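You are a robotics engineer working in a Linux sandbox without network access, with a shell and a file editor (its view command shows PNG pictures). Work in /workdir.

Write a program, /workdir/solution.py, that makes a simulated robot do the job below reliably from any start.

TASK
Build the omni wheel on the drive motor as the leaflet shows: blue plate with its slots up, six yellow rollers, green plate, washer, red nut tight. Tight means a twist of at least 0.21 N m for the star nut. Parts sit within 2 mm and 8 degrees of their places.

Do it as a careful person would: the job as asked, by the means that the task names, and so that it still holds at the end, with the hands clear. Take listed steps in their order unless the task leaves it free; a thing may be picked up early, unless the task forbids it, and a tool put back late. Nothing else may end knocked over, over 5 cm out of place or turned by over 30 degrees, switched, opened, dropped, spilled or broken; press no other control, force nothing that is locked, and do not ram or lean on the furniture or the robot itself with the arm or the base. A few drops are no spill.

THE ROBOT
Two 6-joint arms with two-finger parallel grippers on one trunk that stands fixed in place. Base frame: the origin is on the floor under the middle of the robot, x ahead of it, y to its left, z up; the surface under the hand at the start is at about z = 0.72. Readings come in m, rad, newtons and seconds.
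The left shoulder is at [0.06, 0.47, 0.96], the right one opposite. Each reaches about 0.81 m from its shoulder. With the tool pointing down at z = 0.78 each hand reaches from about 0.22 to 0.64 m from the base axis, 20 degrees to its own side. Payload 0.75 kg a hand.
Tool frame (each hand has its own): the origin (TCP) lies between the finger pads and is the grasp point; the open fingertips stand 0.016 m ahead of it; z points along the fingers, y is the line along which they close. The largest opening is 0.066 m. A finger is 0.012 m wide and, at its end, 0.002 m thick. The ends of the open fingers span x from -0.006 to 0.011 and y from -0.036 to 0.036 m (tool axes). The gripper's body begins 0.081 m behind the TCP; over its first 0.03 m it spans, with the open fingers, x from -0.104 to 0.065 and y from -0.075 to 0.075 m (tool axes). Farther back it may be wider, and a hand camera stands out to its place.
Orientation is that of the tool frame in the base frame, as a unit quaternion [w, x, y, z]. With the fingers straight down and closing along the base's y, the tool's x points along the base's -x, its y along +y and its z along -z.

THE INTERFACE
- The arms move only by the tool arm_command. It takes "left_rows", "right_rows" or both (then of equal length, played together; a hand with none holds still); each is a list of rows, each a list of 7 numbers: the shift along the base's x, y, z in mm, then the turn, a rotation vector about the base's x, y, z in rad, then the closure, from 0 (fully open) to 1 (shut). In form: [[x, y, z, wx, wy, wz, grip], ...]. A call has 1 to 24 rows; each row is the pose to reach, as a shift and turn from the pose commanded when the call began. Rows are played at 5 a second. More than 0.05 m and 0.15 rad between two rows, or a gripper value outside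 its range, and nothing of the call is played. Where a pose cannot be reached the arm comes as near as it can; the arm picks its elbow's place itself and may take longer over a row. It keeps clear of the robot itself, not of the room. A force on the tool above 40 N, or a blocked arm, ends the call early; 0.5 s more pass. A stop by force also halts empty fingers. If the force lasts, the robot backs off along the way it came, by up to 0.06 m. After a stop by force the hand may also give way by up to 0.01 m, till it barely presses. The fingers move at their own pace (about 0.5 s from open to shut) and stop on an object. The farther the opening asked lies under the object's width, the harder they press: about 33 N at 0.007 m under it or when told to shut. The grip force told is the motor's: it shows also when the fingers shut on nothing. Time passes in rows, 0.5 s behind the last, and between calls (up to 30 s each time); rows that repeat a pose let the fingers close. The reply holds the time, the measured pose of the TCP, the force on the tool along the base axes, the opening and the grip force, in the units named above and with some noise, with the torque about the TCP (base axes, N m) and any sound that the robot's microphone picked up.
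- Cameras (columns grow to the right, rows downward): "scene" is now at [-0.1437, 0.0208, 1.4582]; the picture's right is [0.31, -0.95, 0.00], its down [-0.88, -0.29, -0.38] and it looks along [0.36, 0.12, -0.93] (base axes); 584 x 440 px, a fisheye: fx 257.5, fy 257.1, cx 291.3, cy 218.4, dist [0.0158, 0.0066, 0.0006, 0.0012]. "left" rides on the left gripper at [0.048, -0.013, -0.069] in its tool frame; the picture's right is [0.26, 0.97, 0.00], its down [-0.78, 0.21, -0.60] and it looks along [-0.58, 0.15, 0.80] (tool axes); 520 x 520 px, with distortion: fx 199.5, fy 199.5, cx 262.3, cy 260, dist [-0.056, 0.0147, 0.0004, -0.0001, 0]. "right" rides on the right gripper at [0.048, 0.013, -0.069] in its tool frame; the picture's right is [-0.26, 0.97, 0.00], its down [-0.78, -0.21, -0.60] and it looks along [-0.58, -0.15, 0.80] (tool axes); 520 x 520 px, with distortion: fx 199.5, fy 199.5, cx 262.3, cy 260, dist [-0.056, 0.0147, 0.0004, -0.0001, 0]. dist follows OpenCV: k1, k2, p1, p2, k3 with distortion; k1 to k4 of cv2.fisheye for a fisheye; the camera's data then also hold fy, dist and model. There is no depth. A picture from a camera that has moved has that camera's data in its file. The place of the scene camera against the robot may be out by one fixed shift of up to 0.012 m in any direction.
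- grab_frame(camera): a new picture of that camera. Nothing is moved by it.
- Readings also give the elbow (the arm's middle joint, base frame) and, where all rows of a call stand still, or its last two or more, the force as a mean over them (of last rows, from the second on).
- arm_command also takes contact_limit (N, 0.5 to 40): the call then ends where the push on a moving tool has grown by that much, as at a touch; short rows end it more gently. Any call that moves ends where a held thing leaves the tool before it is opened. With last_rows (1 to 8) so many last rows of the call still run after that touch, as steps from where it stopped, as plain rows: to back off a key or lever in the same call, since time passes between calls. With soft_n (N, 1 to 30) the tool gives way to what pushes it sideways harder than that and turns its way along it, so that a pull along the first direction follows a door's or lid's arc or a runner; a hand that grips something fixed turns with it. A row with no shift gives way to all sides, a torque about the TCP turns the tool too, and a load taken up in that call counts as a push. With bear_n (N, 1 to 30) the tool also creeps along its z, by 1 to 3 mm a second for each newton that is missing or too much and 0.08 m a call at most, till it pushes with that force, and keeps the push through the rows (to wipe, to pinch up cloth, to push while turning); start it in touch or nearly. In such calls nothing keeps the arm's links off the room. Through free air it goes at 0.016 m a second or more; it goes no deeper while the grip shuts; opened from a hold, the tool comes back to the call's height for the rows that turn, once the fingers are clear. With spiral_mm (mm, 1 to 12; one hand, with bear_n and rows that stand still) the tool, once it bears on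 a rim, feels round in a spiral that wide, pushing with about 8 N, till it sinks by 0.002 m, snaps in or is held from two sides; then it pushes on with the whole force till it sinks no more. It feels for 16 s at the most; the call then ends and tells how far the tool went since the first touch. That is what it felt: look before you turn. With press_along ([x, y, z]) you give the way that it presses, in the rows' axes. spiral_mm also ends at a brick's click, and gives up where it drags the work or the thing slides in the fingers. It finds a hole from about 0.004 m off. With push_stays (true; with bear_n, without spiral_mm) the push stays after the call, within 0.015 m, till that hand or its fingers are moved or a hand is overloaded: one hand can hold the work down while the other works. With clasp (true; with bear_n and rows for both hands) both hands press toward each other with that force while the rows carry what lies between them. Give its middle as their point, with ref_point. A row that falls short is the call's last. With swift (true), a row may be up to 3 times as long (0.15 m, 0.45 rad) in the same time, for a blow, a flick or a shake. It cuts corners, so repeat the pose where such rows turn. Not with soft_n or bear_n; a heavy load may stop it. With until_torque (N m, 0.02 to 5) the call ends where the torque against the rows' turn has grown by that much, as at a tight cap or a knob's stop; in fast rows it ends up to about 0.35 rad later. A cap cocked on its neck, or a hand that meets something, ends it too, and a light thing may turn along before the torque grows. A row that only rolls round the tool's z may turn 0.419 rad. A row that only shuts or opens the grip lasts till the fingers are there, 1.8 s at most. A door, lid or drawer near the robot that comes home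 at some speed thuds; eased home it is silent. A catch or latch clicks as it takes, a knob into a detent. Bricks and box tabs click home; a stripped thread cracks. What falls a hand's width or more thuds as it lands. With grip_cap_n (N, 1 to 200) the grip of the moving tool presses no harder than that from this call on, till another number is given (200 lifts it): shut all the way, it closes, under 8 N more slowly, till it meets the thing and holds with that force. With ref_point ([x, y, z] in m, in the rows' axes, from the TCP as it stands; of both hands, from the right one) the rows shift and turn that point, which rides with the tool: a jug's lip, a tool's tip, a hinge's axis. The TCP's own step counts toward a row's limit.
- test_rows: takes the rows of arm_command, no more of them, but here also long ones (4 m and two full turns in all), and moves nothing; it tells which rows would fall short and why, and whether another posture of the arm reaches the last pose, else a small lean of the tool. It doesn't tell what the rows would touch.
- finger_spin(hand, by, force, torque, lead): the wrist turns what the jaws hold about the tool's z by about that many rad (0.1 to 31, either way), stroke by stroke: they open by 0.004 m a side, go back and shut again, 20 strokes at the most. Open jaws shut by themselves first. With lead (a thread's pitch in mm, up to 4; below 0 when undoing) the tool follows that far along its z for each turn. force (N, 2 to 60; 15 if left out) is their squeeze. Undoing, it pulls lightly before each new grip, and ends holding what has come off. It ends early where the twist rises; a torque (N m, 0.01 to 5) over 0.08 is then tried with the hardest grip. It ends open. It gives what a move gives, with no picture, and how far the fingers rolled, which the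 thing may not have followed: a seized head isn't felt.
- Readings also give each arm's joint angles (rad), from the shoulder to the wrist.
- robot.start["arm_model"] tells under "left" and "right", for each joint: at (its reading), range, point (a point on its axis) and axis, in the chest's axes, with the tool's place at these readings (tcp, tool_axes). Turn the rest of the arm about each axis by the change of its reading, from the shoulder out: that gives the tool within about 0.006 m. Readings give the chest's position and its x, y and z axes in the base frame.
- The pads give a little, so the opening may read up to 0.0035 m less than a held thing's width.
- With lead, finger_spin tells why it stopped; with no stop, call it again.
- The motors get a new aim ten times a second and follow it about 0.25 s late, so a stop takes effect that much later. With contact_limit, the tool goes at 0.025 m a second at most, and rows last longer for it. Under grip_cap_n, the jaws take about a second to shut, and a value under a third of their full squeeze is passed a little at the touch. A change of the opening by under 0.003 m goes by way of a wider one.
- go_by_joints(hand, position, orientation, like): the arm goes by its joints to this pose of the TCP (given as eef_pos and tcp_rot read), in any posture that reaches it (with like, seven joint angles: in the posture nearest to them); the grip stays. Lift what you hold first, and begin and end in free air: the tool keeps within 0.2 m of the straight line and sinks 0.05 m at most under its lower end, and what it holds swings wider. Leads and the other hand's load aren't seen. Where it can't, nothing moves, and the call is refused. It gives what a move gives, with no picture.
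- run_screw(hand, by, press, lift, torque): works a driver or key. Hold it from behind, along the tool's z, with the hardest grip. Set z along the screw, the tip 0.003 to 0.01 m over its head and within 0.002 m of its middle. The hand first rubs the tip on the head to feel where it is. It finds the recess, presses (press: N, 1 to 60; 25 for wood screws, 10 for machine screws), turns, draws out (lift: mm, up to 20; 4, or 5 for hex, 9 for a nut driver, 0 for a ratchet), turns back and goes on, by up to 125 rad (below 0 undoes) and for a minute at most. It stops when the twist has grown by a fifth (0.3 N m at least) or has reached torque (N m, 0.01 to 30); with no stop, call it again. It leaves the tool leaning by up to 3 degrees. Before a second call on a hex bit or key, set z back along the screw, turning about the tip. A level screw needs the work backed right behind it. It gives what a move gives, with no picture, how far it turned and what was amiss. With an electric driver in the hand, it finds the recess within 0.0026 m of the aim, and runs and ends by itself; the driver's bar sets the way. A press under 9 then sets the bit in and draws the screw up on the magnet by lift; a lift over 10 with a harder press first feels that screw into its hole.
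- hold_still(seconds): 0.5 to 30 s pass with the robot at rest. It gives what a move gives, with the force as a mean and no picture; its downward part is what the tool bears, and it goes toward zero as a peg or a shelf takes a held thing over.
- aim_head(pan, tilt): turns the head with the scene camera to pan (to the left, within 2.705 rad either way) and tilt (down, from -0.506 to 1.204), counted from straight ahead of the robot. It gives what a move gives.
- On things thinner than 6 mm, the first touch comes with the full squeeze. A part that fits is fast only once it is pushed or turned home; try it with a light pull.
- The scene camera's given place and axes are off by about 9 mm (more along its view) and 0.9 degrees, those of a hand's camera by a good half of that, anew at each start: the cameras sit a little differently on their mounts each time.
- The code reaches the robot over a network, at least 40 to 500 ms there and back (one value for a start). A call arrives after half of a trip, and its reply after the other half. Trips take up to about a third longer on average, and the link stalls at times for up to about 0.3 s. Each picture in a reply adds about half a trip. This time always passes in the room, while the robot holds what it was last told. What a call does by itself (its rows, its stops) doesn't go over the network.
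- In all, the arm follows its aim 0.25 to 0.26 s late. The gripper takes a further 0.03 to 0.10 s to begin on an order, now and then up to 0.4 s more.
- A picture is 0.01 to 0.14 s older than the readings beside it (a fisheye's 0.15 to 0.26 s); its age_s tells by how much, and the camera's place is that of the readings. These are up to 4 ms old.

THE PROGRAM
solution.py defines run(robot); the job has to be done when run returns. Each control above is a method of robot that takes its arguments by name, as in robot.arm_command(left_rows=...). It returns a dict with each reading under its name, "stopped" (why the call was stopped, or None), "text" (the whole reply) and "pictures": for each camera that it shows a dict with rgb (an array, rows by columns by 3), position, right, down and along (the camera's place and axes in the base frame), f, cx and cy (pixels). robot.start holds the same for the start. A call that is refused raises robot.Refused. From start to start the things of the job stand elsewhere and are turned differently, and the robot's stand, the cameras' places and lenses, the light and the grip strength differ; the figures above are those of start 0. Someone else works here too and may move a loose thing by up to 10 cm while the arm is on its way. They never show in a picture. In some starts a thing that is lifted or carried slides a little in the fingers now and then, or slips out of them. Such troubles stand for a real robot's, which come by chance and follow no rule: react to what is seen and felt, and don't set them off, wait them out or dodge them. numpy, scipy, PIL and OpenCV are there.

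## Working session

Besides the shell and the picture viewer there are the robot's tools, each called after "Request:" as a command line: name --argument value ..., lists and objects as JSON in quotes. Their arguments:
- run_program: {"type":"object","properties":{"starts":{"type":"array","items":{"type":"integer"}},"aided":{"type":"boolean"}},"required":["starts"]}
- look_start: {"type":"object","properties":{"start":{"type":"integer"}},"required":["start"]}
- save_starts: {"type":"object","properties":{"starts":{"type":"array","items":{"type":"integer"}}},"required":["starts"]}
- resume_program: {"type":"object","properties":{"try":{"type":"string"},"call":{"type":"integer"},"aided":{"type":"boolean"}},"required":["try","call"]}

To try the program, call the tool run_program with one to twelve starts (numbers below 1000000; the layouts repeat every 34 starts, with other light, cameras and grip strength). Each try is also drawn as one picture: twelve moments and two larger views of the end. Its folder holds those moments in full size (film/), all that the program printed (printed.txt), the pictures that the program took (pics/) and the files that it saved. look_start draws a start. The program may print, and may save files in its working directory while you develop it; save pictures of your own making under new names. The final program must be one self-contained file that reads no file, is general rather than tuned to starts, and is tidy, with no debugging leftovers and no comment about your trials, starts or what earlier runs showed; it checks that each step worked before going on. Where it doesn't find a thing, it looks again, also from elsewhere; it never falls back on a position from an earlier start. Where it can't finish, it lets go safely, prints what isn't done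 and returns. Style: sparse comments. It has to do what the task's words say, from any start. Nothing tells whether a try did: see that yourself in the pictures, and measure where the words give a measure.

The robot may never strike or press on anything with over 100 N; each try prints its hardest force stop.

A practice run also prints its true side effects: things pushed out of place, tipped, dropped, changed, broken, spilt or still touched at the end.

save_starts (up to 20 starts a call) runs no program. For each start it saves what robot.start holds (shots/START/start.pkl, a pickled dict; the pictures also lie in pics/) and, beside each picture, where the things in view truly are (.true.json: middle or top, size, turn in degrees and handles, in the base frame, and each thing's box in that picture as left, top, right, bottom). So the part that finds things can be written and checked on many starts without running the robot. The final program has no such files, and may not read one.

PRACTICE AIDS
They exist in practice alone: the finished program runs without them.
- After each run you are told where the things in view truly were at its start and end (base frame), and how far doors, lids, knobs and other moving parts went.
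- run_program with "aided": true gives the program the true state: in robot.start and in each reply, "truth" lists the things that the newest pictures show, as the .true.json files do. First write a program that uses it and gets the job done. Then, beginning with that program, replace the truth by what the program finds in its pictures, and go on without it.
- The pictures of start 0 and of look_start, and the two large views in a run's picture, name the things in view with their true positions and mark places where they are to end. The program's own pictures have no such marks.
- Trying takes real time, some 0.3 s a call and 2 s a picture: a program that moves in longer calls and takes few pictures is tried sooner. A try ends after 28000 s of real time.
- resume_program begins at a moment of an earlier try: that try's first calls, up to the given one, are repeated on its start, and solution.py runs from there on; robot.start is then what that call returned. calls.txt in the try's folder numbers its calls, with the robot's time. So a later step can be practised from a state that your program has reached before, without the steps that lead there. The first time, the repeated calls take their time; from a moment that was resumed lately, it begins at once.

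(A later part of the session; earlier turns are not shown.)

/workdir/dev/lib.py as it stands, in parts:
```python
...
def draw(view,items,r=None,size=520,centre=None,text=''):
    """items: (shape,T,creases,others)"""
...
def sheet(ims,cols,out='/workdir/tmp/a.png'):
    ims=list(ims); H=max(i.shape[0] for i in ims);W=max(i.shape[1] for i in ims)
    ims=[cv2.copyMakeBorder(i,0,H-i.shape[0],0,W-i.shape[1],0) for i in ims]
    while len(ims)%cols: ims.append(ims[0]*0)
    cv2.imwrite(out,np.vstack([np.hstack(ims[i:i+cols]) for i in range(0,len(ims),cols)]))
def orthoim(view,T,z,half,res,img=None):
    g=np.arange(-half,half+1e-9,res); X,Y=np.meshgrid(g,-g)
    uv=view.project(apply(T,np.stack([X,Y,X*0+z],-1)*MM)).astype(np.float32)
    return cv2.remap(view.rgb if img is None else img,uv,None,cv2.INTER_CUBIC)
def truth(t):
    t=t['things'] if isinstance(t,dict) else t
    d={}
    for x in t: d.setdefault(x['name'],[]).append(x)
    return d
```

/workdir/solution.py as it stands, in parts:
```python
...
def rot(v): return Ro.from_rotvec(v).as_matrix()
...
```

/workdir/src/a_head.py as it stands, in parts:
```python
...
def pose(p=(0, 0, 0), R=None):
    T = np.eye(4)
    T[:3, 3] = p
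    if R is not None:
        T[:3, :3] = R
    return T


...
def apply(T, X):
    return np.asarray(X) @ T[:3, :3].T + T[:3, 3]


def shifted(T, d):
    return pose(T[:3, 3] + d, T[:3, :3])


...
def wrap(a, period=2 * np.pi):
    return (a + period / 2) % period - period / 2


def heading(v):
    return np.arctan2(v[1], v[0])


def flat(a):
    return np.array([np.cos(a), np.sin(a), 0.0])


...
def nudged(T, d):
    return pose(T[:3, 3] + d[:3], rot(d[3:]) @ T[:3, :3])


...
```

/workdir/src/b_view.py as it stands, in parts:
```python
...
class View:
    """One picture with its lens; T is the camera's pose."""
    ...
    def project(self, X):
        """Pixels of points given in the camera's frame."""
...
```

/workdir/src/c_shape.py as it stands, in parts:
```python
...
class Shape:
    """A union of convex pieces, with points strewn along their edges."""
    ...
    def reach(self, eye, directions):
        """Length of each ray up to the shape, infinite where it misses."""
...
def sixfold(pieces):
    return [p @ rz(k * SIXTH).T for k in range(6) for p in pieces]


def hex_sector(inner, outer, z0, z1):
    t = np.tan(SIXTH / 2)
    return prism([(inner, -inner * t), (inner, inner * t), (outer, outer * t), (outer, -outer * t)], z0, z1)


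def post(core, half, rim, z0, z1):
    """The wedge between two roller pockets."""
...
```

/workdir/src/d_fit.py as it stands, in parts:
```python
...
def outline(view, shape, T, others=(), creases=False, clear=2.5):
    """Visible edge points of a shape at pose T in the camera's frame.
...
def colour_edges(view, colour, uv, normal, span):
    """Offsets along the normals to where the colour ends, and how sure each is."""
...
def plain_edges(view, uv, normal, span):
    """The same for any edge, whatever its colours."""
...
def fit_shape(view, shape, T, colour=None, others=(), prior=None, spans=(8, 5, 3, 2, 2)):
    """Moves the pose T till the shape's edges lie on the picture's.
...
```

View /workdir/tmp/a.png

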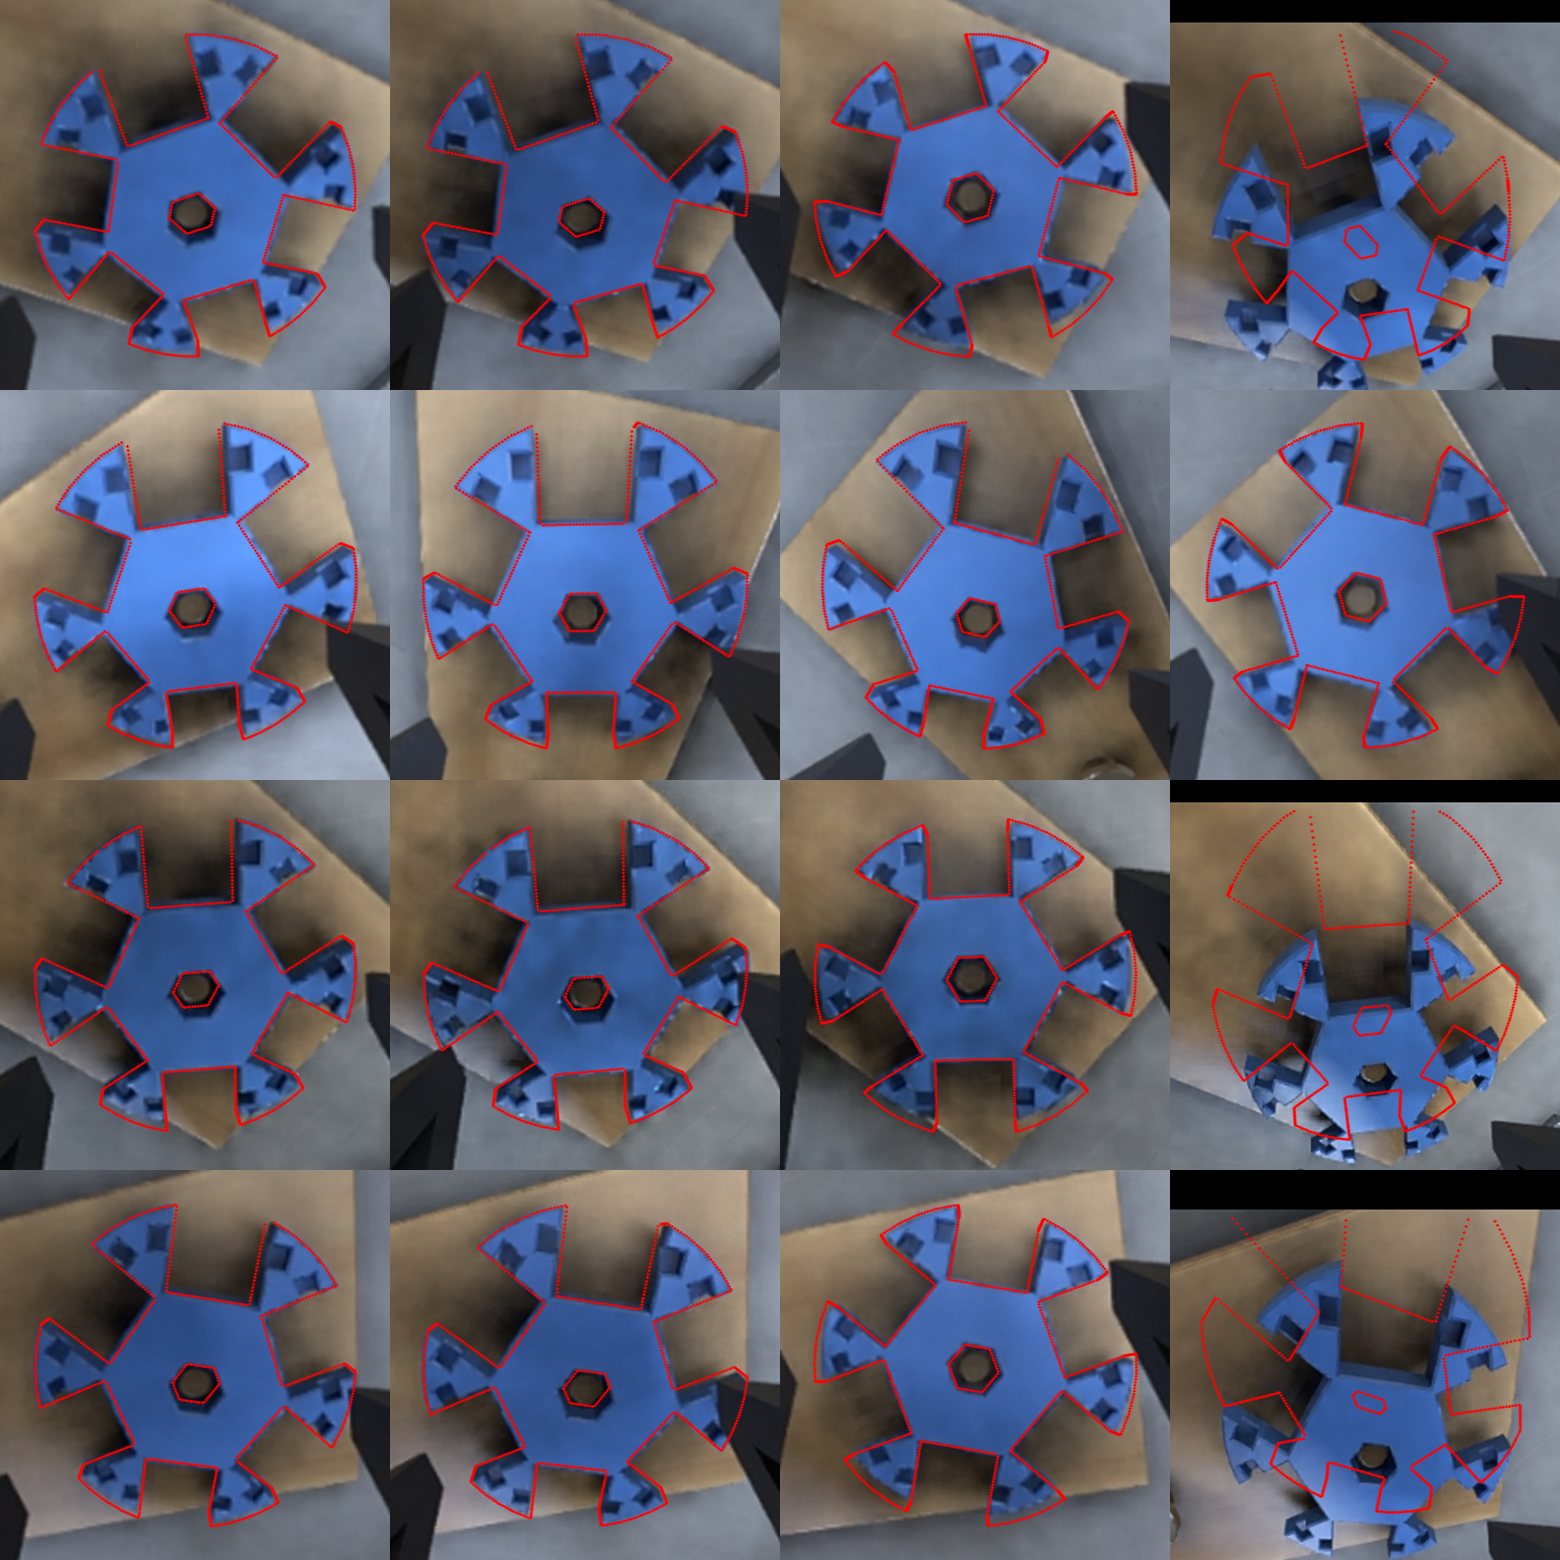

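```bash
cd /workdir; cat >> dev/lib.py <<'E'
def tune(build,par,obs,colour,iters=4,free=None,spans=(4,2,2),verbose=True):
    """obs: list of [view,T,others]; par: dict. Joint fit of dimensions and poses."""
    names=free or list(par)
    for it in range(iters):
        S=build(**par); Sd=[build(**{**par,n:par[n]+0.25}) for n in names]
        H=np.zeros((len(names),)*2); g=np.zeros(len(names)); sh=[]
        for o in obs:
            v=o[0]; oth=o[2] if len(o)>2 else ()
            f=fit_shape(v,S,o[1],colour,oth,spans=spans); o[1]=T=f.T; sh.append((f.share,f.rms))
            idx,uv,n=outline(v,S,T,oth,creases=colour is None)
            if len(idx)<12: continue
            off,sure=colour_edges(v,colour,uv,n,2.5) if colour else plain_edges(v,uv,n,2.5)
            X=apply(T,S.points[idx]); slope=np.stack([((v.project(X+1e-5*e)-uv)*n).sum(1) for e in np.eye(3)],1)/1e-5
            J=np.c_[slope,np.cross(X-T[:3,3],slope)]; K=[]
            for D in Sd:
                d=np.linalg.norm(S.points[idx][:,None]-D.points[None],axis=-1)+2e-3*(np.abs(S.n1[idx]+S.n2[idx])[:,None].sum(-1)*0+np.linalg.norm((S.n1[idx]+S.n2[idx])[:,None]-(D.n1+D.n2)[None],axis=-1))
                j=d.argmin(1); e=D.points[j]-S.points[idx]; e-=S.tangents[idx]*(e*S.tangents[idx]).sum(1)[:,None]
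                K.append(((e@T[:3,:3].T)*slope).sum(1)/0.25)
            K=np.array(K).T; w=sure/(1+(off/0.9)**2)**2*np.minimum(S.lengths[idx]*v.f[0]/X[:,2],4)/4
            A=J.T@(J*w[:,None])+np.diag([1e2]*3+[1.]*3); B=J.T@(K*w[:,None]); Ai=np.linalg.inv(A)
            H+=K.T@(K*w[:,None])-B.T@Ai@B; g+=K.T@(w*off)-B.T@Ai@(J.T@(w*off))
        d=np.linalg.solve(H+np.eye(len(names))*2,g)
        for n,x in zip(names,d): par[n]+=float(np.clip(1.3*x,-1.5,1.5))
        if verbose: print(np.round(np.mean(sh,0),3),{k:round(x,2) for k,x in par.items()})
    return par
E
cat > tmp/t.py <<'E'
exec(open('dev/lib.py').read())
def blue(core=21.5,half=11.2,rim=42.5,bore=6.2,h=10): return Shape(sixfold([hex_sector(bore,core,-h,0),post(core,half,rim,-h,0)]))
res=pickle.load(open('tmp/blue.pkl','rb'))
obs=[[View(s['pic']),T] for run,s,T,sh in res if sh>0.3]
par=tune(blue,dict(core=21.2,half=11.8,rim=42.5,bore=6.2,h=10),obs,'blue',6,['core','half','bore','h'])
S=blue(**par); acc=0;n=0
for v,T in obs:
    for k in range(6):
        Tk=T@pose(R=rz(k*SIXTH)); o=orthoim(v,Tk,0,46,0.1); acc=acc+o/o[400:520,350:380].mean()*110; n+=1
im=np.clip(acc/n,0,255).astype(np.uint8)[:,:,::-1].copy()
for x in range(-45,46,5): cv2.line(im,(460+x*10,455),(460+x*10,465),(0,0,255),1); cv2.line(im,(785,460+x*10),(795,460+x*10),(0,0,255),1)
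sheet([im,np.vstack([draw(v,[(S,T)],size=460) for v,T in obs[3:5]])],2)
pickle.dump([(r[0],r[1],o[1]) for r,o in zip([r for r in res if r[3]>0.3],obs)],open('tmp/blue2.pkl','wb'))
for r,(v,T) in zip([r for r in res if r[3]>0.3],obs):
    t=truth(r[1]['truth'])['slotted plate'][0]; W=pose(np.array(t['centre'])+[0,0,0.005],rz(t['yaw']*DEG)); E=W@inv(T)
    rd=r[1]['read']; q=rd['right_tcp_rot']; Tt=pose(rd['right_eef_pos'],Rotation.from_quat(q[1:]+q[:1]).as_matrix())
    Tt2=E@inv(v.T)@Tt; g=gap(Tt,Tt2); a=rd['right_joint angles'][0]; B=rz(-a)
    print(r[0],np.round(np.r_[B@g[:3]*1e3,B@g[3:]/DEG],1),np.round(rd['right_joint angles'],2))
E
python3 tmp/t.py
```

```text
[0.589 0.29 ] {'core': 21.99, 'half': 11.86, 'rim': 42.5, 'bore': 6.47, 'h': 8.92}
[0.765 0.274] {'core': 22.35, 'half': 11.89, 'rim': 42.5, 'bore': 6.59, 'h': 8.86}
[0.841 0.255] {'core': 22.51, 'half': 11.9, 'rim': 42.5, 'bore': 6.62, 'h': 8.82}
[0.845 0.236] {'core': 22.55, 'half': 11.9, 'rim': 42.5, 'bore': 6.62, 'h': 8.82}
[0.844 0.234] {'core': 22.56, 'half': 11.9, 'rim': 42.5, 'bore': 6.62, 'h': 8.82}
[0.844 0.233] {'core': 22.56, 'half': 11.9, 'rim': 42.5, 'bore': 6.61, 'h': 8.82}
005_start0 [-2.1 -6.1 -1.1 -0.2  0.7  0.6] [ 0.78  0.6   0.    1.56  0.02  0.98 -0.01]
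005_start0 [-1.5 -6.5 -1.2  0.1  0.6  0.7] [ 0.78  0.67  0.    1.53  0.02  0.96 -0.01]
005_start0 [-2.4 -7.2  0.2  1.6  1.   0.7] [ 0.78  0.9   0.    1.1   0.02  1.55 -0.01]
005_start0 [-5.3 -6.5 -0.9  0.2  0.8  0.8] [ 0.78  0.63  0.    1.55 -0.    0.96  0.88]
005_start0 [-6.7 -3.1 -0.9  0.1  1.9  0.7] [ 0.78  0.63  0.    1.58 -0.02  0.94  1.8 ]
005_start0 [-5.7 -0.2 -0.8  0.4  1.9  0.8] [ 0.78  0.63  0.    1.59 -0.03  0.96  2.62]
005_start0 [-3.5  1.8 -1.6  0.6  1.6  1. ] [0.69 0.51 0.   1.9  0.46 0.48 2.12]
005_start0 [-2.   1.5 -1.9  0.6  1.9  0.9] [0.74 0.5  0.   1.9  0.19 0.46 3.04]
005_start0 [-1.8  1.7 -1.8  0.6  1.8  0.9] [0.74 0.5  0.   1.9  0.22 0.46 3.05]
005_start0 [-1.9  1.9 -2.1  0.3  1.8  0.9] [0.74 0.5  0.   1.9  0.23 0.46 3.05]
005_start0 [-0.6  4.4  2.1  1.3  0.7  1.3] [0.58 0.54 0.   1.88 0.84 0.65 2.49]
005_start12 [-5.9 -3.3 12.2  0.3 -0.1 -2.2] [ 0.68  0.52  0.    1.74  0.02  0.9  -0.03]
005_start12 [-5.9 -3.6 12.   0.3 -0.3 -2.3] [ 0.68  0.58  0.    1.71  0.03  0.87 -0.03]
005_start12 [-1.6 -3.1 12.8 -0.  -0.2 -2. ] [ 0.68  0.78  0.    1.35  0.02  1.43 -0.01]
005_start12 [-7.2  2.6 12.2  0.1 -0.8 -2.1] [0.67 0.54 0.   1.74 0.   0.87 0.87]
005_start12 [-2.7  7.  12.2 -0.3 -0.4 -2. ] [ 0.67  0.54  0.    1.75 -0.02  0.86  1.79]
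005_start12 [ 3.5  6.7 12.  -0.1  0.3 -2.2] [ 0.68  0.53  0.    1.77 -0.03  0.86  2.61]
005_start12 [-0.1  3.3 14.4 -0.3  0.6 -2.1] [0.58 0.43 0.   2.05 0.55 0.42 2.02]
005_start12 [ 2.5  0.7 14.2  0.8  0.2 -2.1] [0.64 0.42 0.   2.05 0.21 0.38 3.05]
005_start12 [ 2.9  0.2 13.9  0.9  0.3 -2.2] [0.64 0.42 0.   2.05 0.25 0.38 3.06]
005_start12 [ 3.4  0.6 14.2  0.6  0.8 -2.1] [0.64 0.42 0.   2.05 0.25 0.38 3.06]
005_start12 [ 3.9 -4.1 14.3  0.8  0.6 -2.1] [0.46 0.47 0.   2.03 0.92 0.61 2.41]
005_start15 [ 1.  -0.6  4.7  0.1  1.   1.1] [ 0.5   0.31  0.    2.08  0.01  0.74 -0.01]
005_start15 [ 1.  -1.   4.6 -0.   0.7  1.2] [ 0.5   0.39  0.    2.06  0.01  0.69 -0.02]
005_start15 [2.1 0.1 5.4 1.2 0.9 1.1] [ 0.5   0.56  0.    1.76  0.01  1.22 -0.01]
005_start15 [ 0.6 -2.1  4.6  0.2  1.1  1.1] [ 0.5   0.36  0.    2.07 -0.01  0.72  0.88]
005_start15 [ 0.  -2.7  4.5  0.4  1.5  1.1] [ 0.5   0.36  0.    2.08 -0.03  0.72  1.8 ]
005_start15 [-0.9 -2.7  4.7  1.1  1.8  1.1] [ 0.5   0.36  0.    2.09 -0.03  0.72  2.61]
005_start15 [ 0.8 -1.5  4.1  1.2  0.7  1.5] [0.38 0.27 0.   2.34 0.77 0.34 1.75]
005_start15 [-1.1 -2.1  2.7  1.   1.1  1.4] [0.46 0.26 0.   2.35 0.29 0.25 3.06]
005_start15 [-1.  -1.6  3.1  1.1  1.4  1.3] [0.46 0.26 0.   2.35 0.34 0.26 3.07]
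005_start15 [-0.8 -1.8  3.1  1.1  1.5  1.3] [0.46 0.26 0.   2.35 0.33 0.25 3.08]
005_start15 [ 2.  -0.5  5.4  1.7 -0.7  1.3] [0.24 0.33 0.   2.31 1.06 0.55 2.29]
```

View /workdir/tmp/a.png

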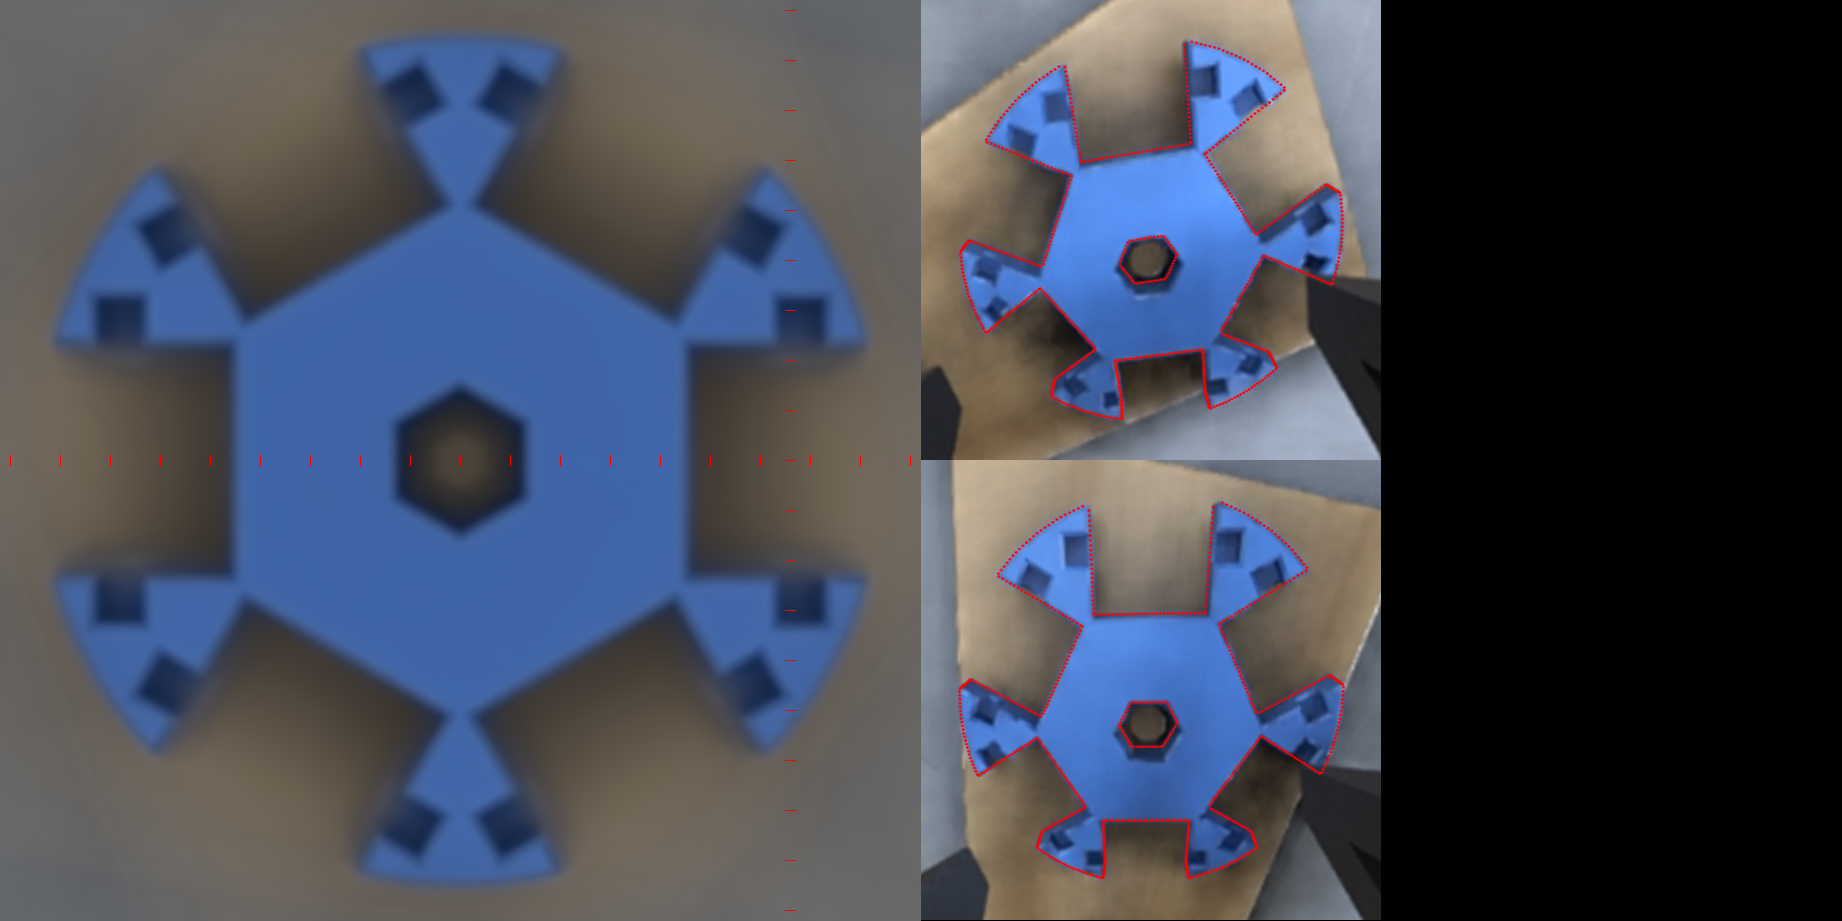

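```bash
cd /workdir; cat > src/e_arm.py <<'E'
# ---------------------------------------------------------------- arms

def rx(a):
    c, s = np.cos(a), np.sin(a)
    return np.array([[1.0, 0, 0], [0, c, -s], [0, s, c]])


def ry(a):
    c, s = np.cos(a), np.sin(a)
    return np.array([[c, 0, s], [0, 1.0, 0], [-s, 0, c]])


DOWN = np.diag([-1.0, 1.0, -1.0])
AHEAD = ry(np.pi / 2)


def facing(yaw, lean=0.0, side=0.0):
    """Fingers down, the camera looking along yaw; lean tips them that way, side to the left of it."""
    return rz(yaw) @ ry(-lean) @ rx(side) @ DOWN


class Chain:
    """Kinematics of one arm. The angles are signed as for the right arm."""

    def __init__(self, model, chest):
        points = np.array(model["point"])
        self.shoulder = points[1] + chest
        upper = points[3] - points[1]
        self.upper = np.linalg.norm(upper)
        self.fore = np.linalg.norm(points[5] - points[3])
        self.hand = np.linalg.norm(model["tcp"] - points[5])
        self.crook = np.arcsin(upper @ np.cross(model["axis"][1], UP) / self.upper) - model["at"][1]
        self.limits = np.array(model["range"])[[0, 1, 3, 4, 5, 6]]

    def frames(self, q):
        """The tool's pose, and each joint's axis and a point on it."""
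        A = rz(q[0])
        elbow = self.shoulder + self.upper * (A @ ry(q[1] + self.crook))[:, 2]
        B = A @ ry(q[1] + q[2] - np.pi / 2)
        wrist = elbow + self.fore * B[:, 0]
        C = B @ rx(q[3]) @ ry(q[4])
        T = pose(wrist + self.hand * C[:, 0], C @ rx(q[5]) @ AHEAD)
        return (T, np.array([UP, A[:, 1], A[:, 1], B[:, 0], C[:, 1], C[:, 0]]),
                np.array([self.shoulder, self.shoulder, elbow, wrist, wrist, wrist]))

    def fk(self, q):
        return self.frames(q)[0]

    def jacobian(self, q):
        T, axes, points = self.frames(q)
        return np.c_[np.cross(axes, T[:3, 3] - points), axes].T

    def ik(self, T):
        """Joint angles for a pose, elbow up and wrist bent down; None beyond the reach."""
        w = T[:3, 3] - self.hand * T[:3, 2] - self.shoulder
        far = np.linalg.norm(w)
        bend = (far ** 2 - self.upper ** 2 - self.fore ** 2) / (2 * self.upper * self.fore)
        if abs(bend) > 1:
            return None
        bend = np.arccos(bend)
        q0 = heading(w)
        q1 = (np.arctan2(np.hypot(w[0], w[1]), w[2]) - self.crook
              - np.arctan2(self.fore * np.sin(bend), self.upper + self.fore * np.cos(bend)))
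        q2 = bend + self.crook
        M = (rz(q0) @ ry(q1 + q2 - np.pi / 2)).T @ T[:3, :3] @ AHEAD.T
        return np.array([q0, q1, q2, np.arctan2(M[1, 0], -M[2, 0]), np.arccos(np.clip(M[0, 0], -1, 1)),
                         np.arctan2(M[0, 1], M[0, 2])])

    def ease(self, q):
        """Room in rad to the nearest limit, stretched elbow or straight wrist."""
        if q is None:
            return -1.0
        return min((q - self.limits[:, 0]).min(), (self.limits[:, 1] - q).min(), q[2] - self.crook - 0.2, q[4] - 0.2)


class Interrupted(Exception):
    """A move ended early."""


class Arm:
    """Moves one arm to a fraction of a millimetre by leading each joint through its friction."""

    WIDE = 0.066

    def __init__(self, robot, name):
        self.robot, self.name = robot, name
        self.chain = Chain(robot.start["arm_model"][name], np.array(robot.start["chest position"]))
        self.lag = np.array([0.005, 0.012, 0.010, 0.018, 0.004, 0.004])
        self.bias = np.zeros(6)
        self.doubt = np.tile(np.diag([0.004, 0.004]) ** 2, (6, 1, 1))
        self.closure = 0.0
        self.read(robot.start)
        self.sent = self.q.copy()

    def read(self, reply):
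        w, x, y, z = reply[self.name + "_tcp_rot"]
        self.T = pose(reply[self.name + "_eef_pos"], Rotation.from_quat([x, y, z, w]).as_matrix())
        q = self.chain.ik(self.T)
        self.q = self.q if q is None else q
        self.opening = reply[self.name + "_opening"]
        self.squeeze = reply[self.name + "_grip_force"]
        self.force = np.array(reply[self.name + "_wrist_force"])
        self.reply = reply

    def send(self, path, closure=None, **options):
        """Plays joint aims as rows; closure is one value, or one for each."""
        closures = np.broadcast_to(self.closure if closure is None else closure, len(path))
        for i in range(0, len(path), 24):
            T0 = self.chain.fk(self.sent)
            rows = [[*(gap(T0, self.chain.fk(q)) * [1e3, 1e3, 1e3, 1, 1, 1]).tolist(), float(c)]
                    for q, c in zip(path[i:i + 24], closures[i:i + 24])]
            self.read(self.robot.arm_command(**{self.name + "_rows": rows}, **options))
            self.sent, self.closure = np.array(path[i:i + 24][-1]), rows[-1][6]
            if self.reply["stopped"]:
                self.sent = self.q + self.bias
                self.doubt[:, 0, 0] = 0.02 ** 2
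                raise Interrupted(self.reply["stopped"])

    def divide(self, a, b, step):
        """Joint aims from a to b, a row apart."""
        poses = [self.chain.fk(a + (b - a) * s) for s in np.linspace(0, 1, 9)]
        rate = max(max(np.linalg.norm(d[:3]) / step, np.linalg.norm(d[3:]) / 0.12)
                   for d in map(gap, poses, poses[1:]))
        n = max(1, int(np.ceil(8 * rate)))
        return [a + (b - a) * (i + 1) / n for i in range(n)]

    def follow(self, path, closure=None, learn=True, rest=True, **options):
        """Takes the joints through these angles."""
        path = np.array(path)
        steps = np.diff(np.vstack([self.q, path]), axis=0)
        way = np.zeros(6)
        aims = []
        for q, step in zip(path, steps):
            way = np.where(np.abs(step) > 1.5e-4, np.sign(step), way)
            aims.append(q + self.bias + self.lag * way)
        before, aim = self.q, aims[-1]
        aims = self.divide(self.sent, aims[0], 0.045)[:-1] + aims + [aim]
        if rest:
            aims.append(path[-1] + self.bias)
        self.send(aims, closure, **options)
        travel = np.abs(steps).sum(0)
        self.doubt += (0.0004 + 0.004 * np.minimum(travel.max(), 0.7)) ** 2 * np.diag([1, 0.3])
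        for j in np.flatnonzero(way if learn else []):
            h = np.array([1, way[j]])
            surprise = aim[j] - self.q[j] - self.bias[j] - self.lag[j] * way[j]
            slid = (self.q[j] - before[j]) * way[j] > 0.001 or travel[j] > 0.03
            if slid or surprise * way[j] > 0:
                gain = self.doubt[j] @ h / (h @ self.doubt[j] @ h + self.NOISE[j] ** 2)
                self.bias[j] += gain[0] * surprise
                self.lag[j] = np.clip(self.lag[j] + gain[1] * surprise, 0, 0.05)
                self.doubt[j] -= np.outer(gain, h @ self.doubt[j])

    NOISE = np.array([0.0008, 0.001, 0.0015, 0.003, 0.002, 0.003])

    def line(self, A, B, step):
        d = gap(A, B)
        n = max(1, int(np.ceil(max(np.linalg.norm(d[:3]) / step, np.linalg.norm(d[3:]) / 0.1))))
        path = [self.chain.ik(nudged(A, d * (i + 1) / n)) for i in range(n)]
        if min(map(self.chain.ease, path)) < -0.12:
            raise Interrupted("out of reach")
        return path

    def slide(self, T, step=0.02, **options):
        """Moves the tool in a straight line."""
        self.follow(self.line(self.T, T, step), **options)

    def swing(self, q, step=0.035, **options):
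        """Moves by the joints."""
        self.follow(self.divide(self.q, q, step), **options)

    def jaws(self, width, **options):
        self.send([self.sent] * 2, np.clip(1 - width / self.WIDE, 0, 1), **options)


E
cat > dev/xl.py <<'E'
import pickle,time
np.set_printoptions(precision=4,suppress=True,linewidth=200)
_LOG=[]; _SHOTS=[]
def L(*a): _LOG.append(' '.join(str(x) for x in a))
def mmdeg(g): return np.round(g*[1e3,1e3,1e3,1/DEG,1/DEG,1/DEG],1)
def shot(robot,arm,tag=''):
    r=robot.grab_frame(camera=arm.name); _SHOTS.append(dict(cam=arm.name,tag=tag,pic=r['pictures'][arm.name],truth=r.get('truth'),T=arm.T.copy(),q=arm.q.copy(),sent=arm.sent.copy(),opening=arm.opening,read={k:v for k,v in arm.reply.items() if k not in('pictures','truth','text')})); return View(r['pictures'][arm.name])
def run(robot):
    t0=time.time()
    try: main(robot)
    except Exception:
        import traceback; L(traceback.format_exc()); print(traceback.format_exc()[-600:])
    open('log.txt','w').write('\n'.join(_LOG)+'\n'); pickle.dump((_SHOTS,robot.start.get('arm_model')),open('log.pkl','wb')); print('real',round(time.time()-t0))
def truth(t):
    t=t['things'] if isinstance(t,dict) else t
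    d={}
    for x in t: d.setdefault(x['name'],[]).append(x)
    return d
E
cat > tmp/e.py <<'E'
def main(robot):
    T=truth(robot.start['truth']); A=Arm(robot,'right'); ch=A.chain; rng=np.random.default_rng(1)
    L(ch.upper,ch.fore,ch.hand,ch.crook,A.q,robot.start['right_joint angles'])
    az=lambda p: heading(p-ch.shoulder)
    B=np.array(T['slotted plate'][0]['centre']); M=np.array(T['wheel leaflet'][0]['centre'])+[-0.085,-0.287,0]; M[2]=0.847
    def go(p,R,tag=None,lin=False):
        G=pose(p,R); q=ch.ik(G)
        if ch.ease(q)<-0.1: L('skip',tag,q); return
        A.slide(G) if lin else A.swing(q)
        L(tag,'t',A.reply['clock'],mmdeg(gap(G,A.T)),np.round((A.q-q)*1e3,1),'lag',np.round(A.lag*1e3,1),'bias',np.round(A.bias*1e3,1))
        if tag and tag[0]!='_': shot(robot,A,tag)
    P=B+[0,0,0.05]; R=facing(az(B),0.1)
    go(P+[0,0,0.08],R); go(P,R,'blue',True)
    for d in([8,0,0],[-8,0,0],[0,8,0],[0,-8,0],[0,0,8],[0,0,-8]):
        go(P+rz(az(B))@d*MM,R,'_out',True); go(P,R,'blue',True)
    for d in([0,0,.1],[0,0,-.1],[.1,0,0],[-.1,0,0]):
        go(P,rot(rz(az(B))@d)@R,'_out',True); go(P,R,'blue',True)
    for i in range(24):
        go(P+rng.normal(size=3)*MM*(2 if i<16 else 0.5),R,'_fine',True)
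    go(P+[0,0,0.14],R)
    for yaw,lean,back,up in[(0,0.3,0.0,0.05),(0,0.3,-0.015,0.03),(0,0.35,0.03,0.01),(0,0.1,0.05,-0.03),(0,0.3,0.03,0.03),(-0.9,0.4,0.0,0.03),(0.9,0.4,0.0,0.03),(0,0.4,0.0,0.02)]:
        a=az(M); go(M+[0,0,up]-back*flat(a+yaw),facing(a+yaw,lean),'motor')
    go(M+[0,-0.05,0.06],facing(a,0.3))
    def visit(name,p,views):
        go(np.r_[p[:2],0.90],facing(az(p),0.2))
        for yaw,lean,up,fw in views: go(p+[0,0,up]+fw*flat(az(p)+yaw),facing(az(p)+yaw,lean),name)
        go(np.r_[p[:2],0.90],facing(az(p),0.2))
    visit('green',np.array(T['cover plate'][0]['centre']),[(0,0.1,0.04,0.01),(0,0.5,0.035,0.02),(-1,0.3,0.035,0.02)])
    visit('washer',np.array(T['thick washer'][0]['centre']),[(0,0,0.025,0.01),(0,0.5,0.025,0.0),(-1,0.3,0.025,0.02)])
    visit('nut',np.array(T['star nut'][0]['centre']),[(0,0,0.035,0.01),(0,0.6,0.025,-0.01),(-1,0.3,0.03,0.02)])
    r=min(T['wheel roller'],key=lambda t:np.linalg.norm(np.array(t['centre'])[:2]-[0.2,-0.25])); p=np.array(r['centre']); y=wrap(r['yaw']*DEG-az(p),np.pi); L(r)
    visit('roller',p,[(y,0,0.025,0.01),(y,0.3,0.025,0.0),(wrap(y+np.pi/2,np.pi),0,0.025,0.01),(wrap(y+np.pi/2,np.pi),0.3,0.025,0.01)])
    go(np.array([0.36,-0.36,0.86]),facing(0.3,-0.45))
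    for w in(0.066,0.045,0.025,0.010,0): A.jaws(w); A.jaws(w); shot(robot,A,'fing')
    A.jaws(0.066)
    G=shifted(A.T,[0,0.01,0.02]); w=Rotation.from_matrix(G[:3,:3]).as_quat()
    r=robot.go_by_joints(hand='right',position=G[:3,3].tolist(),orientation=[w[3],w[0],w[1],w[2]]); A.read(r); L('gbj',r['clock'],r['text'][:100],mmdeg(gap(G,A.T))); A.sent=ch.ik(G)
    go(G[:3,3]+[0,0,0.03],G[:3,:3],'_after',True)
E
cat > dev/mk.sh <<'E'
cd /workdir; cat $(ls src/*.py | grep -v z_run) dev/xl.py ${1:-tmp/e.py} > solution.py; python3 -m py_compile solution.py; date
E
sh dev/mk.sh
```

```text
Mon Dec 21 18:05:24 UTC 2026
```

Request:
run_program --starts '[12,15,28]' --aided true

```text
start 12: the program ran to its end; ended at 87 s after 76 calls; force stops 0; side effects: none; picture: runs/006_start12/film.png
truly, at the start (base frame, m): slotted plate middle [0.397, -0.195, 0.742], turned -94.0 degrees; wheel roller middle [0.297, -0.099, 0.73], turned 68.0 degrees; wheel roller middle [0.322, -0.042, 0.73], turned 173.0 degrees; wheel roller middle [0.503, -0.121, 0.73], turned -148.0 degrees; wheel roller middle [0.314, 0.007, 0.73], turned -102.0 degrees; wheel roller middle [0.377, 0.033, 0.73], turned 103.0 degrees; wheel roller middle [0.354, 0.289, 0.73], turned -110.0 degrees; cover plate middle [0.562, -0.333, 0.728], turned 90.0 degrees; thick washer middle [0.376, -0.277, 0.741], turned -104.0 degrees; star nut middle [0.48, -0.379, 0.732], turned 87.0 degrees; roller holder middle [0.355, 0.15, 0.726], turned -90.0 degrees; plate holder middle [0.389, -0.224, 0.731], turned -104.0 degrees; wheel leaflet middle [0.523, 0.24, 0.853], turned -93.0 degrees
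truly, at the end (base frame, m): slotted plate middle [0.397, -0.195, 0.742], turned -94.0 degrees; wheel roller middle [0.297, -0.099, 0.73], turned 68.0 degrees; wheel roller middle [0.322, -0.042, 0.73], turned 173.0 degrees; wheel roller middle [0.503, -0.121, 0.73], turned -148.0 degrees; wheel roller middle [0.314, 0.007, 0.73], turned -102.0 degrees; wheel roller middle [0.377, 0.033, 0.73], turned 103.0 degrees; wheel roller middle [0.354, 0.289, 0.73], turned -110.0 degrees; cover plate middle [0.562, -0.333, 0.728], turned 90.0 degrees; thick washer middle [0.376, -0.277, 0.741], turned -104.0 degrees; star nut middle [0.48, -0.379, 0.732], turned 87.0 degrees; plate holder middle [0.389, -0.224, 0.731], turned -104.0 degrees; roller holder middle [0.355, 0.15, 0.726], turned -90.0 degrees; wheel leaflet middle [0.523, 0.24, 0.853], turned -93.0 degrees
ine 566, in go
    A.slide(G) if lin else A.swing(q)
                           ~~~~~~~^^^
  File "solution.py", line 534, in swing
    self.follow(self.divide(self.q, q, step), **options)
    ~~~~~~~~~~~^^^^^^^^^^^^^^^^^^^^^^^^^^^^^^^^^^^^^^^^^
  File "solution.py", line 505, in follow
    self.send(aims, closure, **options)
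    ~~~~~~~~~^^^^^^^^^^^^^^^^^^^^^^^^^^
  File "solution.py", line 482, in send
    raise Interrupted(self.reply["stopped"])
<run_path>.Interrupted: stopped in row 9 (right hand): the arm was blocked (hand on something outside); the commanded pose is now the measured one

real 119

start 15: the program ran to its end; ended at 82 s after 76 calls; force stops 1, the hardest at 50 N; side effects: none; picture: runs/006_start15/film.png
truly, at the start (base frame, m): slotted plate middle [0.37, -0.295, 0.742], turned -53.0 degrees; wheel roller middle [0.304, -0.132, 0.73], turned 176.0 degrees; wheel roller middle [0.349, 0.172, 0.73], turned -88.0 degrees; wheel roller middle [0.275, 0.136, 0.73], turned -141.0 degrees; wheel roller middle [0.319, -0.191, 0.73], turned -71.0 degrees; wheel roller middle [0.341, -0.184, 0.73], turned -87.0 degrees; wheel roller middle [0.274, 0.087, 0.73], turned 88.0 degrees; cover plate middle [0.593, -0.243, 0.728], turned 61.0 degrees; thick washer middle [0.409, -0.37, 0.741], turned -63.0 degrees; star nut middle [0.523, -0.417, 0.732], turned 83.0 degrees; roller holder middle [0.355, 0.05, 0.726], turned -90.0 degrees; wheel leaflet middle [0.522, 0.147, 0.853], turned -92.0 degrees; plate holder middle [0.383, -0.321, 0.731], turned -63.0 degrees
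truly, at the end (base frame, m): slotted plate middle [0.37, -0.295, 0.742], turned -53.0 degrees; wheel roller middle [0.304, -0.132, 0.73], turned 176.0 degrees; wheel roller middle [0.349, 0.172, 0.73], turned -88.0 degrees; wheel roller middle [0.275, 0.136, 0.73], turned -141.0 degrees; wheel roller middle [0.319, -0.191, 0.73], turned -71.0 degrees; wheel roller middle [0.341, -0.184, 0.73], turned -87.0 degrees; wheel roller middle [0.274, 0.087, 0.73], turned 88.0 degrees; cover plate middle [0.593, -0.243, 0.728], turned 61.0 degrees; star nut middle [0.523, -0.417, 0.732], turned 83.0 degrees; plate holder middle [0.383, -0.321, 0.731], turned -63.0 degrees; roller holder middle [0.355, 0.05, 0.726], turned -90.0 degrees; wheel leaflet middle [0.522, 0.147, 0.853], turned -92.0 degrees
lse A.swing(q)
                           ~~~~~~~^^^
  File "solution.py", line 534, in swing
    self.follow(self.divide(self.q, q, step), **options)
    ~~~~~~~~~~~^^^^^^^^^^^^^^^^^^^^^^^^^^^^^^^^^^^^^^^^^
  File "solution.py", line 505, in follow
    self.send(aims, closure, **options)
    ~~~~~~~~~^^^^^^^^^^^^^^^^^^^^^^^^^^
  File "solution.py", line 482, in send
    raise Interrupted(self.reply["stopped"])
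<run_path>.Interrupted: stopped in row 5 (right hand): the force on the tool passed its limit at 50 N (the readings are from after the stop); the commanded pose is now the measured one

real 123

start 28: the program ran to its end; ended at 94 s after 77 calls; force stops 1, the hardest at 59 N; side effects: none; picture: runs/006_start28/film.png
truly, at the start (base frame, m): slotted plate middle [0.345, -0.206, 0.742], turned -79.0 degrees; wheel roller middle [0.34, 0.03, 0.73], turned -114.0 degrees; wheel roller middle [0.36, -0.06, 0.73], turned -89.0 degrees; wheel roller middle [0.266, 0.136, 0.73], turned 116.0 degrees; wheel roller middle [0.318, 0.302, 0.73], turned -107.0 degrees; wheel roller middle [0.315, -0.029, 0.73], turned -114.0 degrees; cover plate middle [0.534, -0.193, 0.728], turned -172.0 degrees; thick washer middle [0.346, -0.291, 0.741], turned -89.0 degrees; star nut middle [0.472, -0.363, 0.732], turned -121.0 degrees; roller holder middle [0.355, 0.15, 0.726], turned -90.0 degrees; plate holder middle [0.345, -0.236, 0.731], turned -89.0 degrees; wheel leaflet middle [0.541, 0.255, 0.853], turned -90.0 degrees
truly, at the end (base frame, m): slotted plate middle [0.345, -0.206, 0.742], turned -79.0 degrees; wheel roller middle [0.34, 0.03, 0.73], turned -114.0 degrees; wheel roller middle [0.36, -0.06, 0.73], turned -89.0 degrees; wheel roller middle [0.266, 0.136, 0.73], turned 116.0 degrees; wheel roller middle [0.318, 0.302, 0.73], turned -107.0 degrees; wheel roller middle [0.581, -0.048, 0.73], turned 153.0 degrees; wheel roller middle [0.315, -0.029, 0.73], turned -114.0 degrees; cover plate middle [0.534, -0.193, 0.728], turned -172.0 degrees; star nut middle [0.472, -0.363, 0.732], turned -121.0 degrees; plate holder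 middle [0.345, -0.236, 0.731], turned -89.0 degrees; roller holder middle [0.355, 0.15, 0.726], turned -90.0 degrees; wheel leaflet middle [0.541, 0.255, 0.853], turned -90.0 degrees
lse A.swing(q)
                           ~~~~~~~^^^
  File "solution.py", line 534, in swing
    self.follow(self.divide(self.q, q, step), **options)
    ~~~~~~~~~~~^^^^^^^^^^^^^^^^^^^^^^^^^^^^^^^^^^^^^^^^^
  File "solution.py", line 505, in follow
    self.send(aims, closure, **options)
    ~~~~~~~~~^^^^^^^^^^^^^^^^^^^^^^^^^^
  File "solution.py", line 482, in send
    raise Interrupted(self.reply["stopped"])
<run_path>.Interrupted: stopped in row 2 (right hand): the force on the tool passed its limit at 59 N (the readings are from after the stop); the commanded pose is now the measured one

real 126
```

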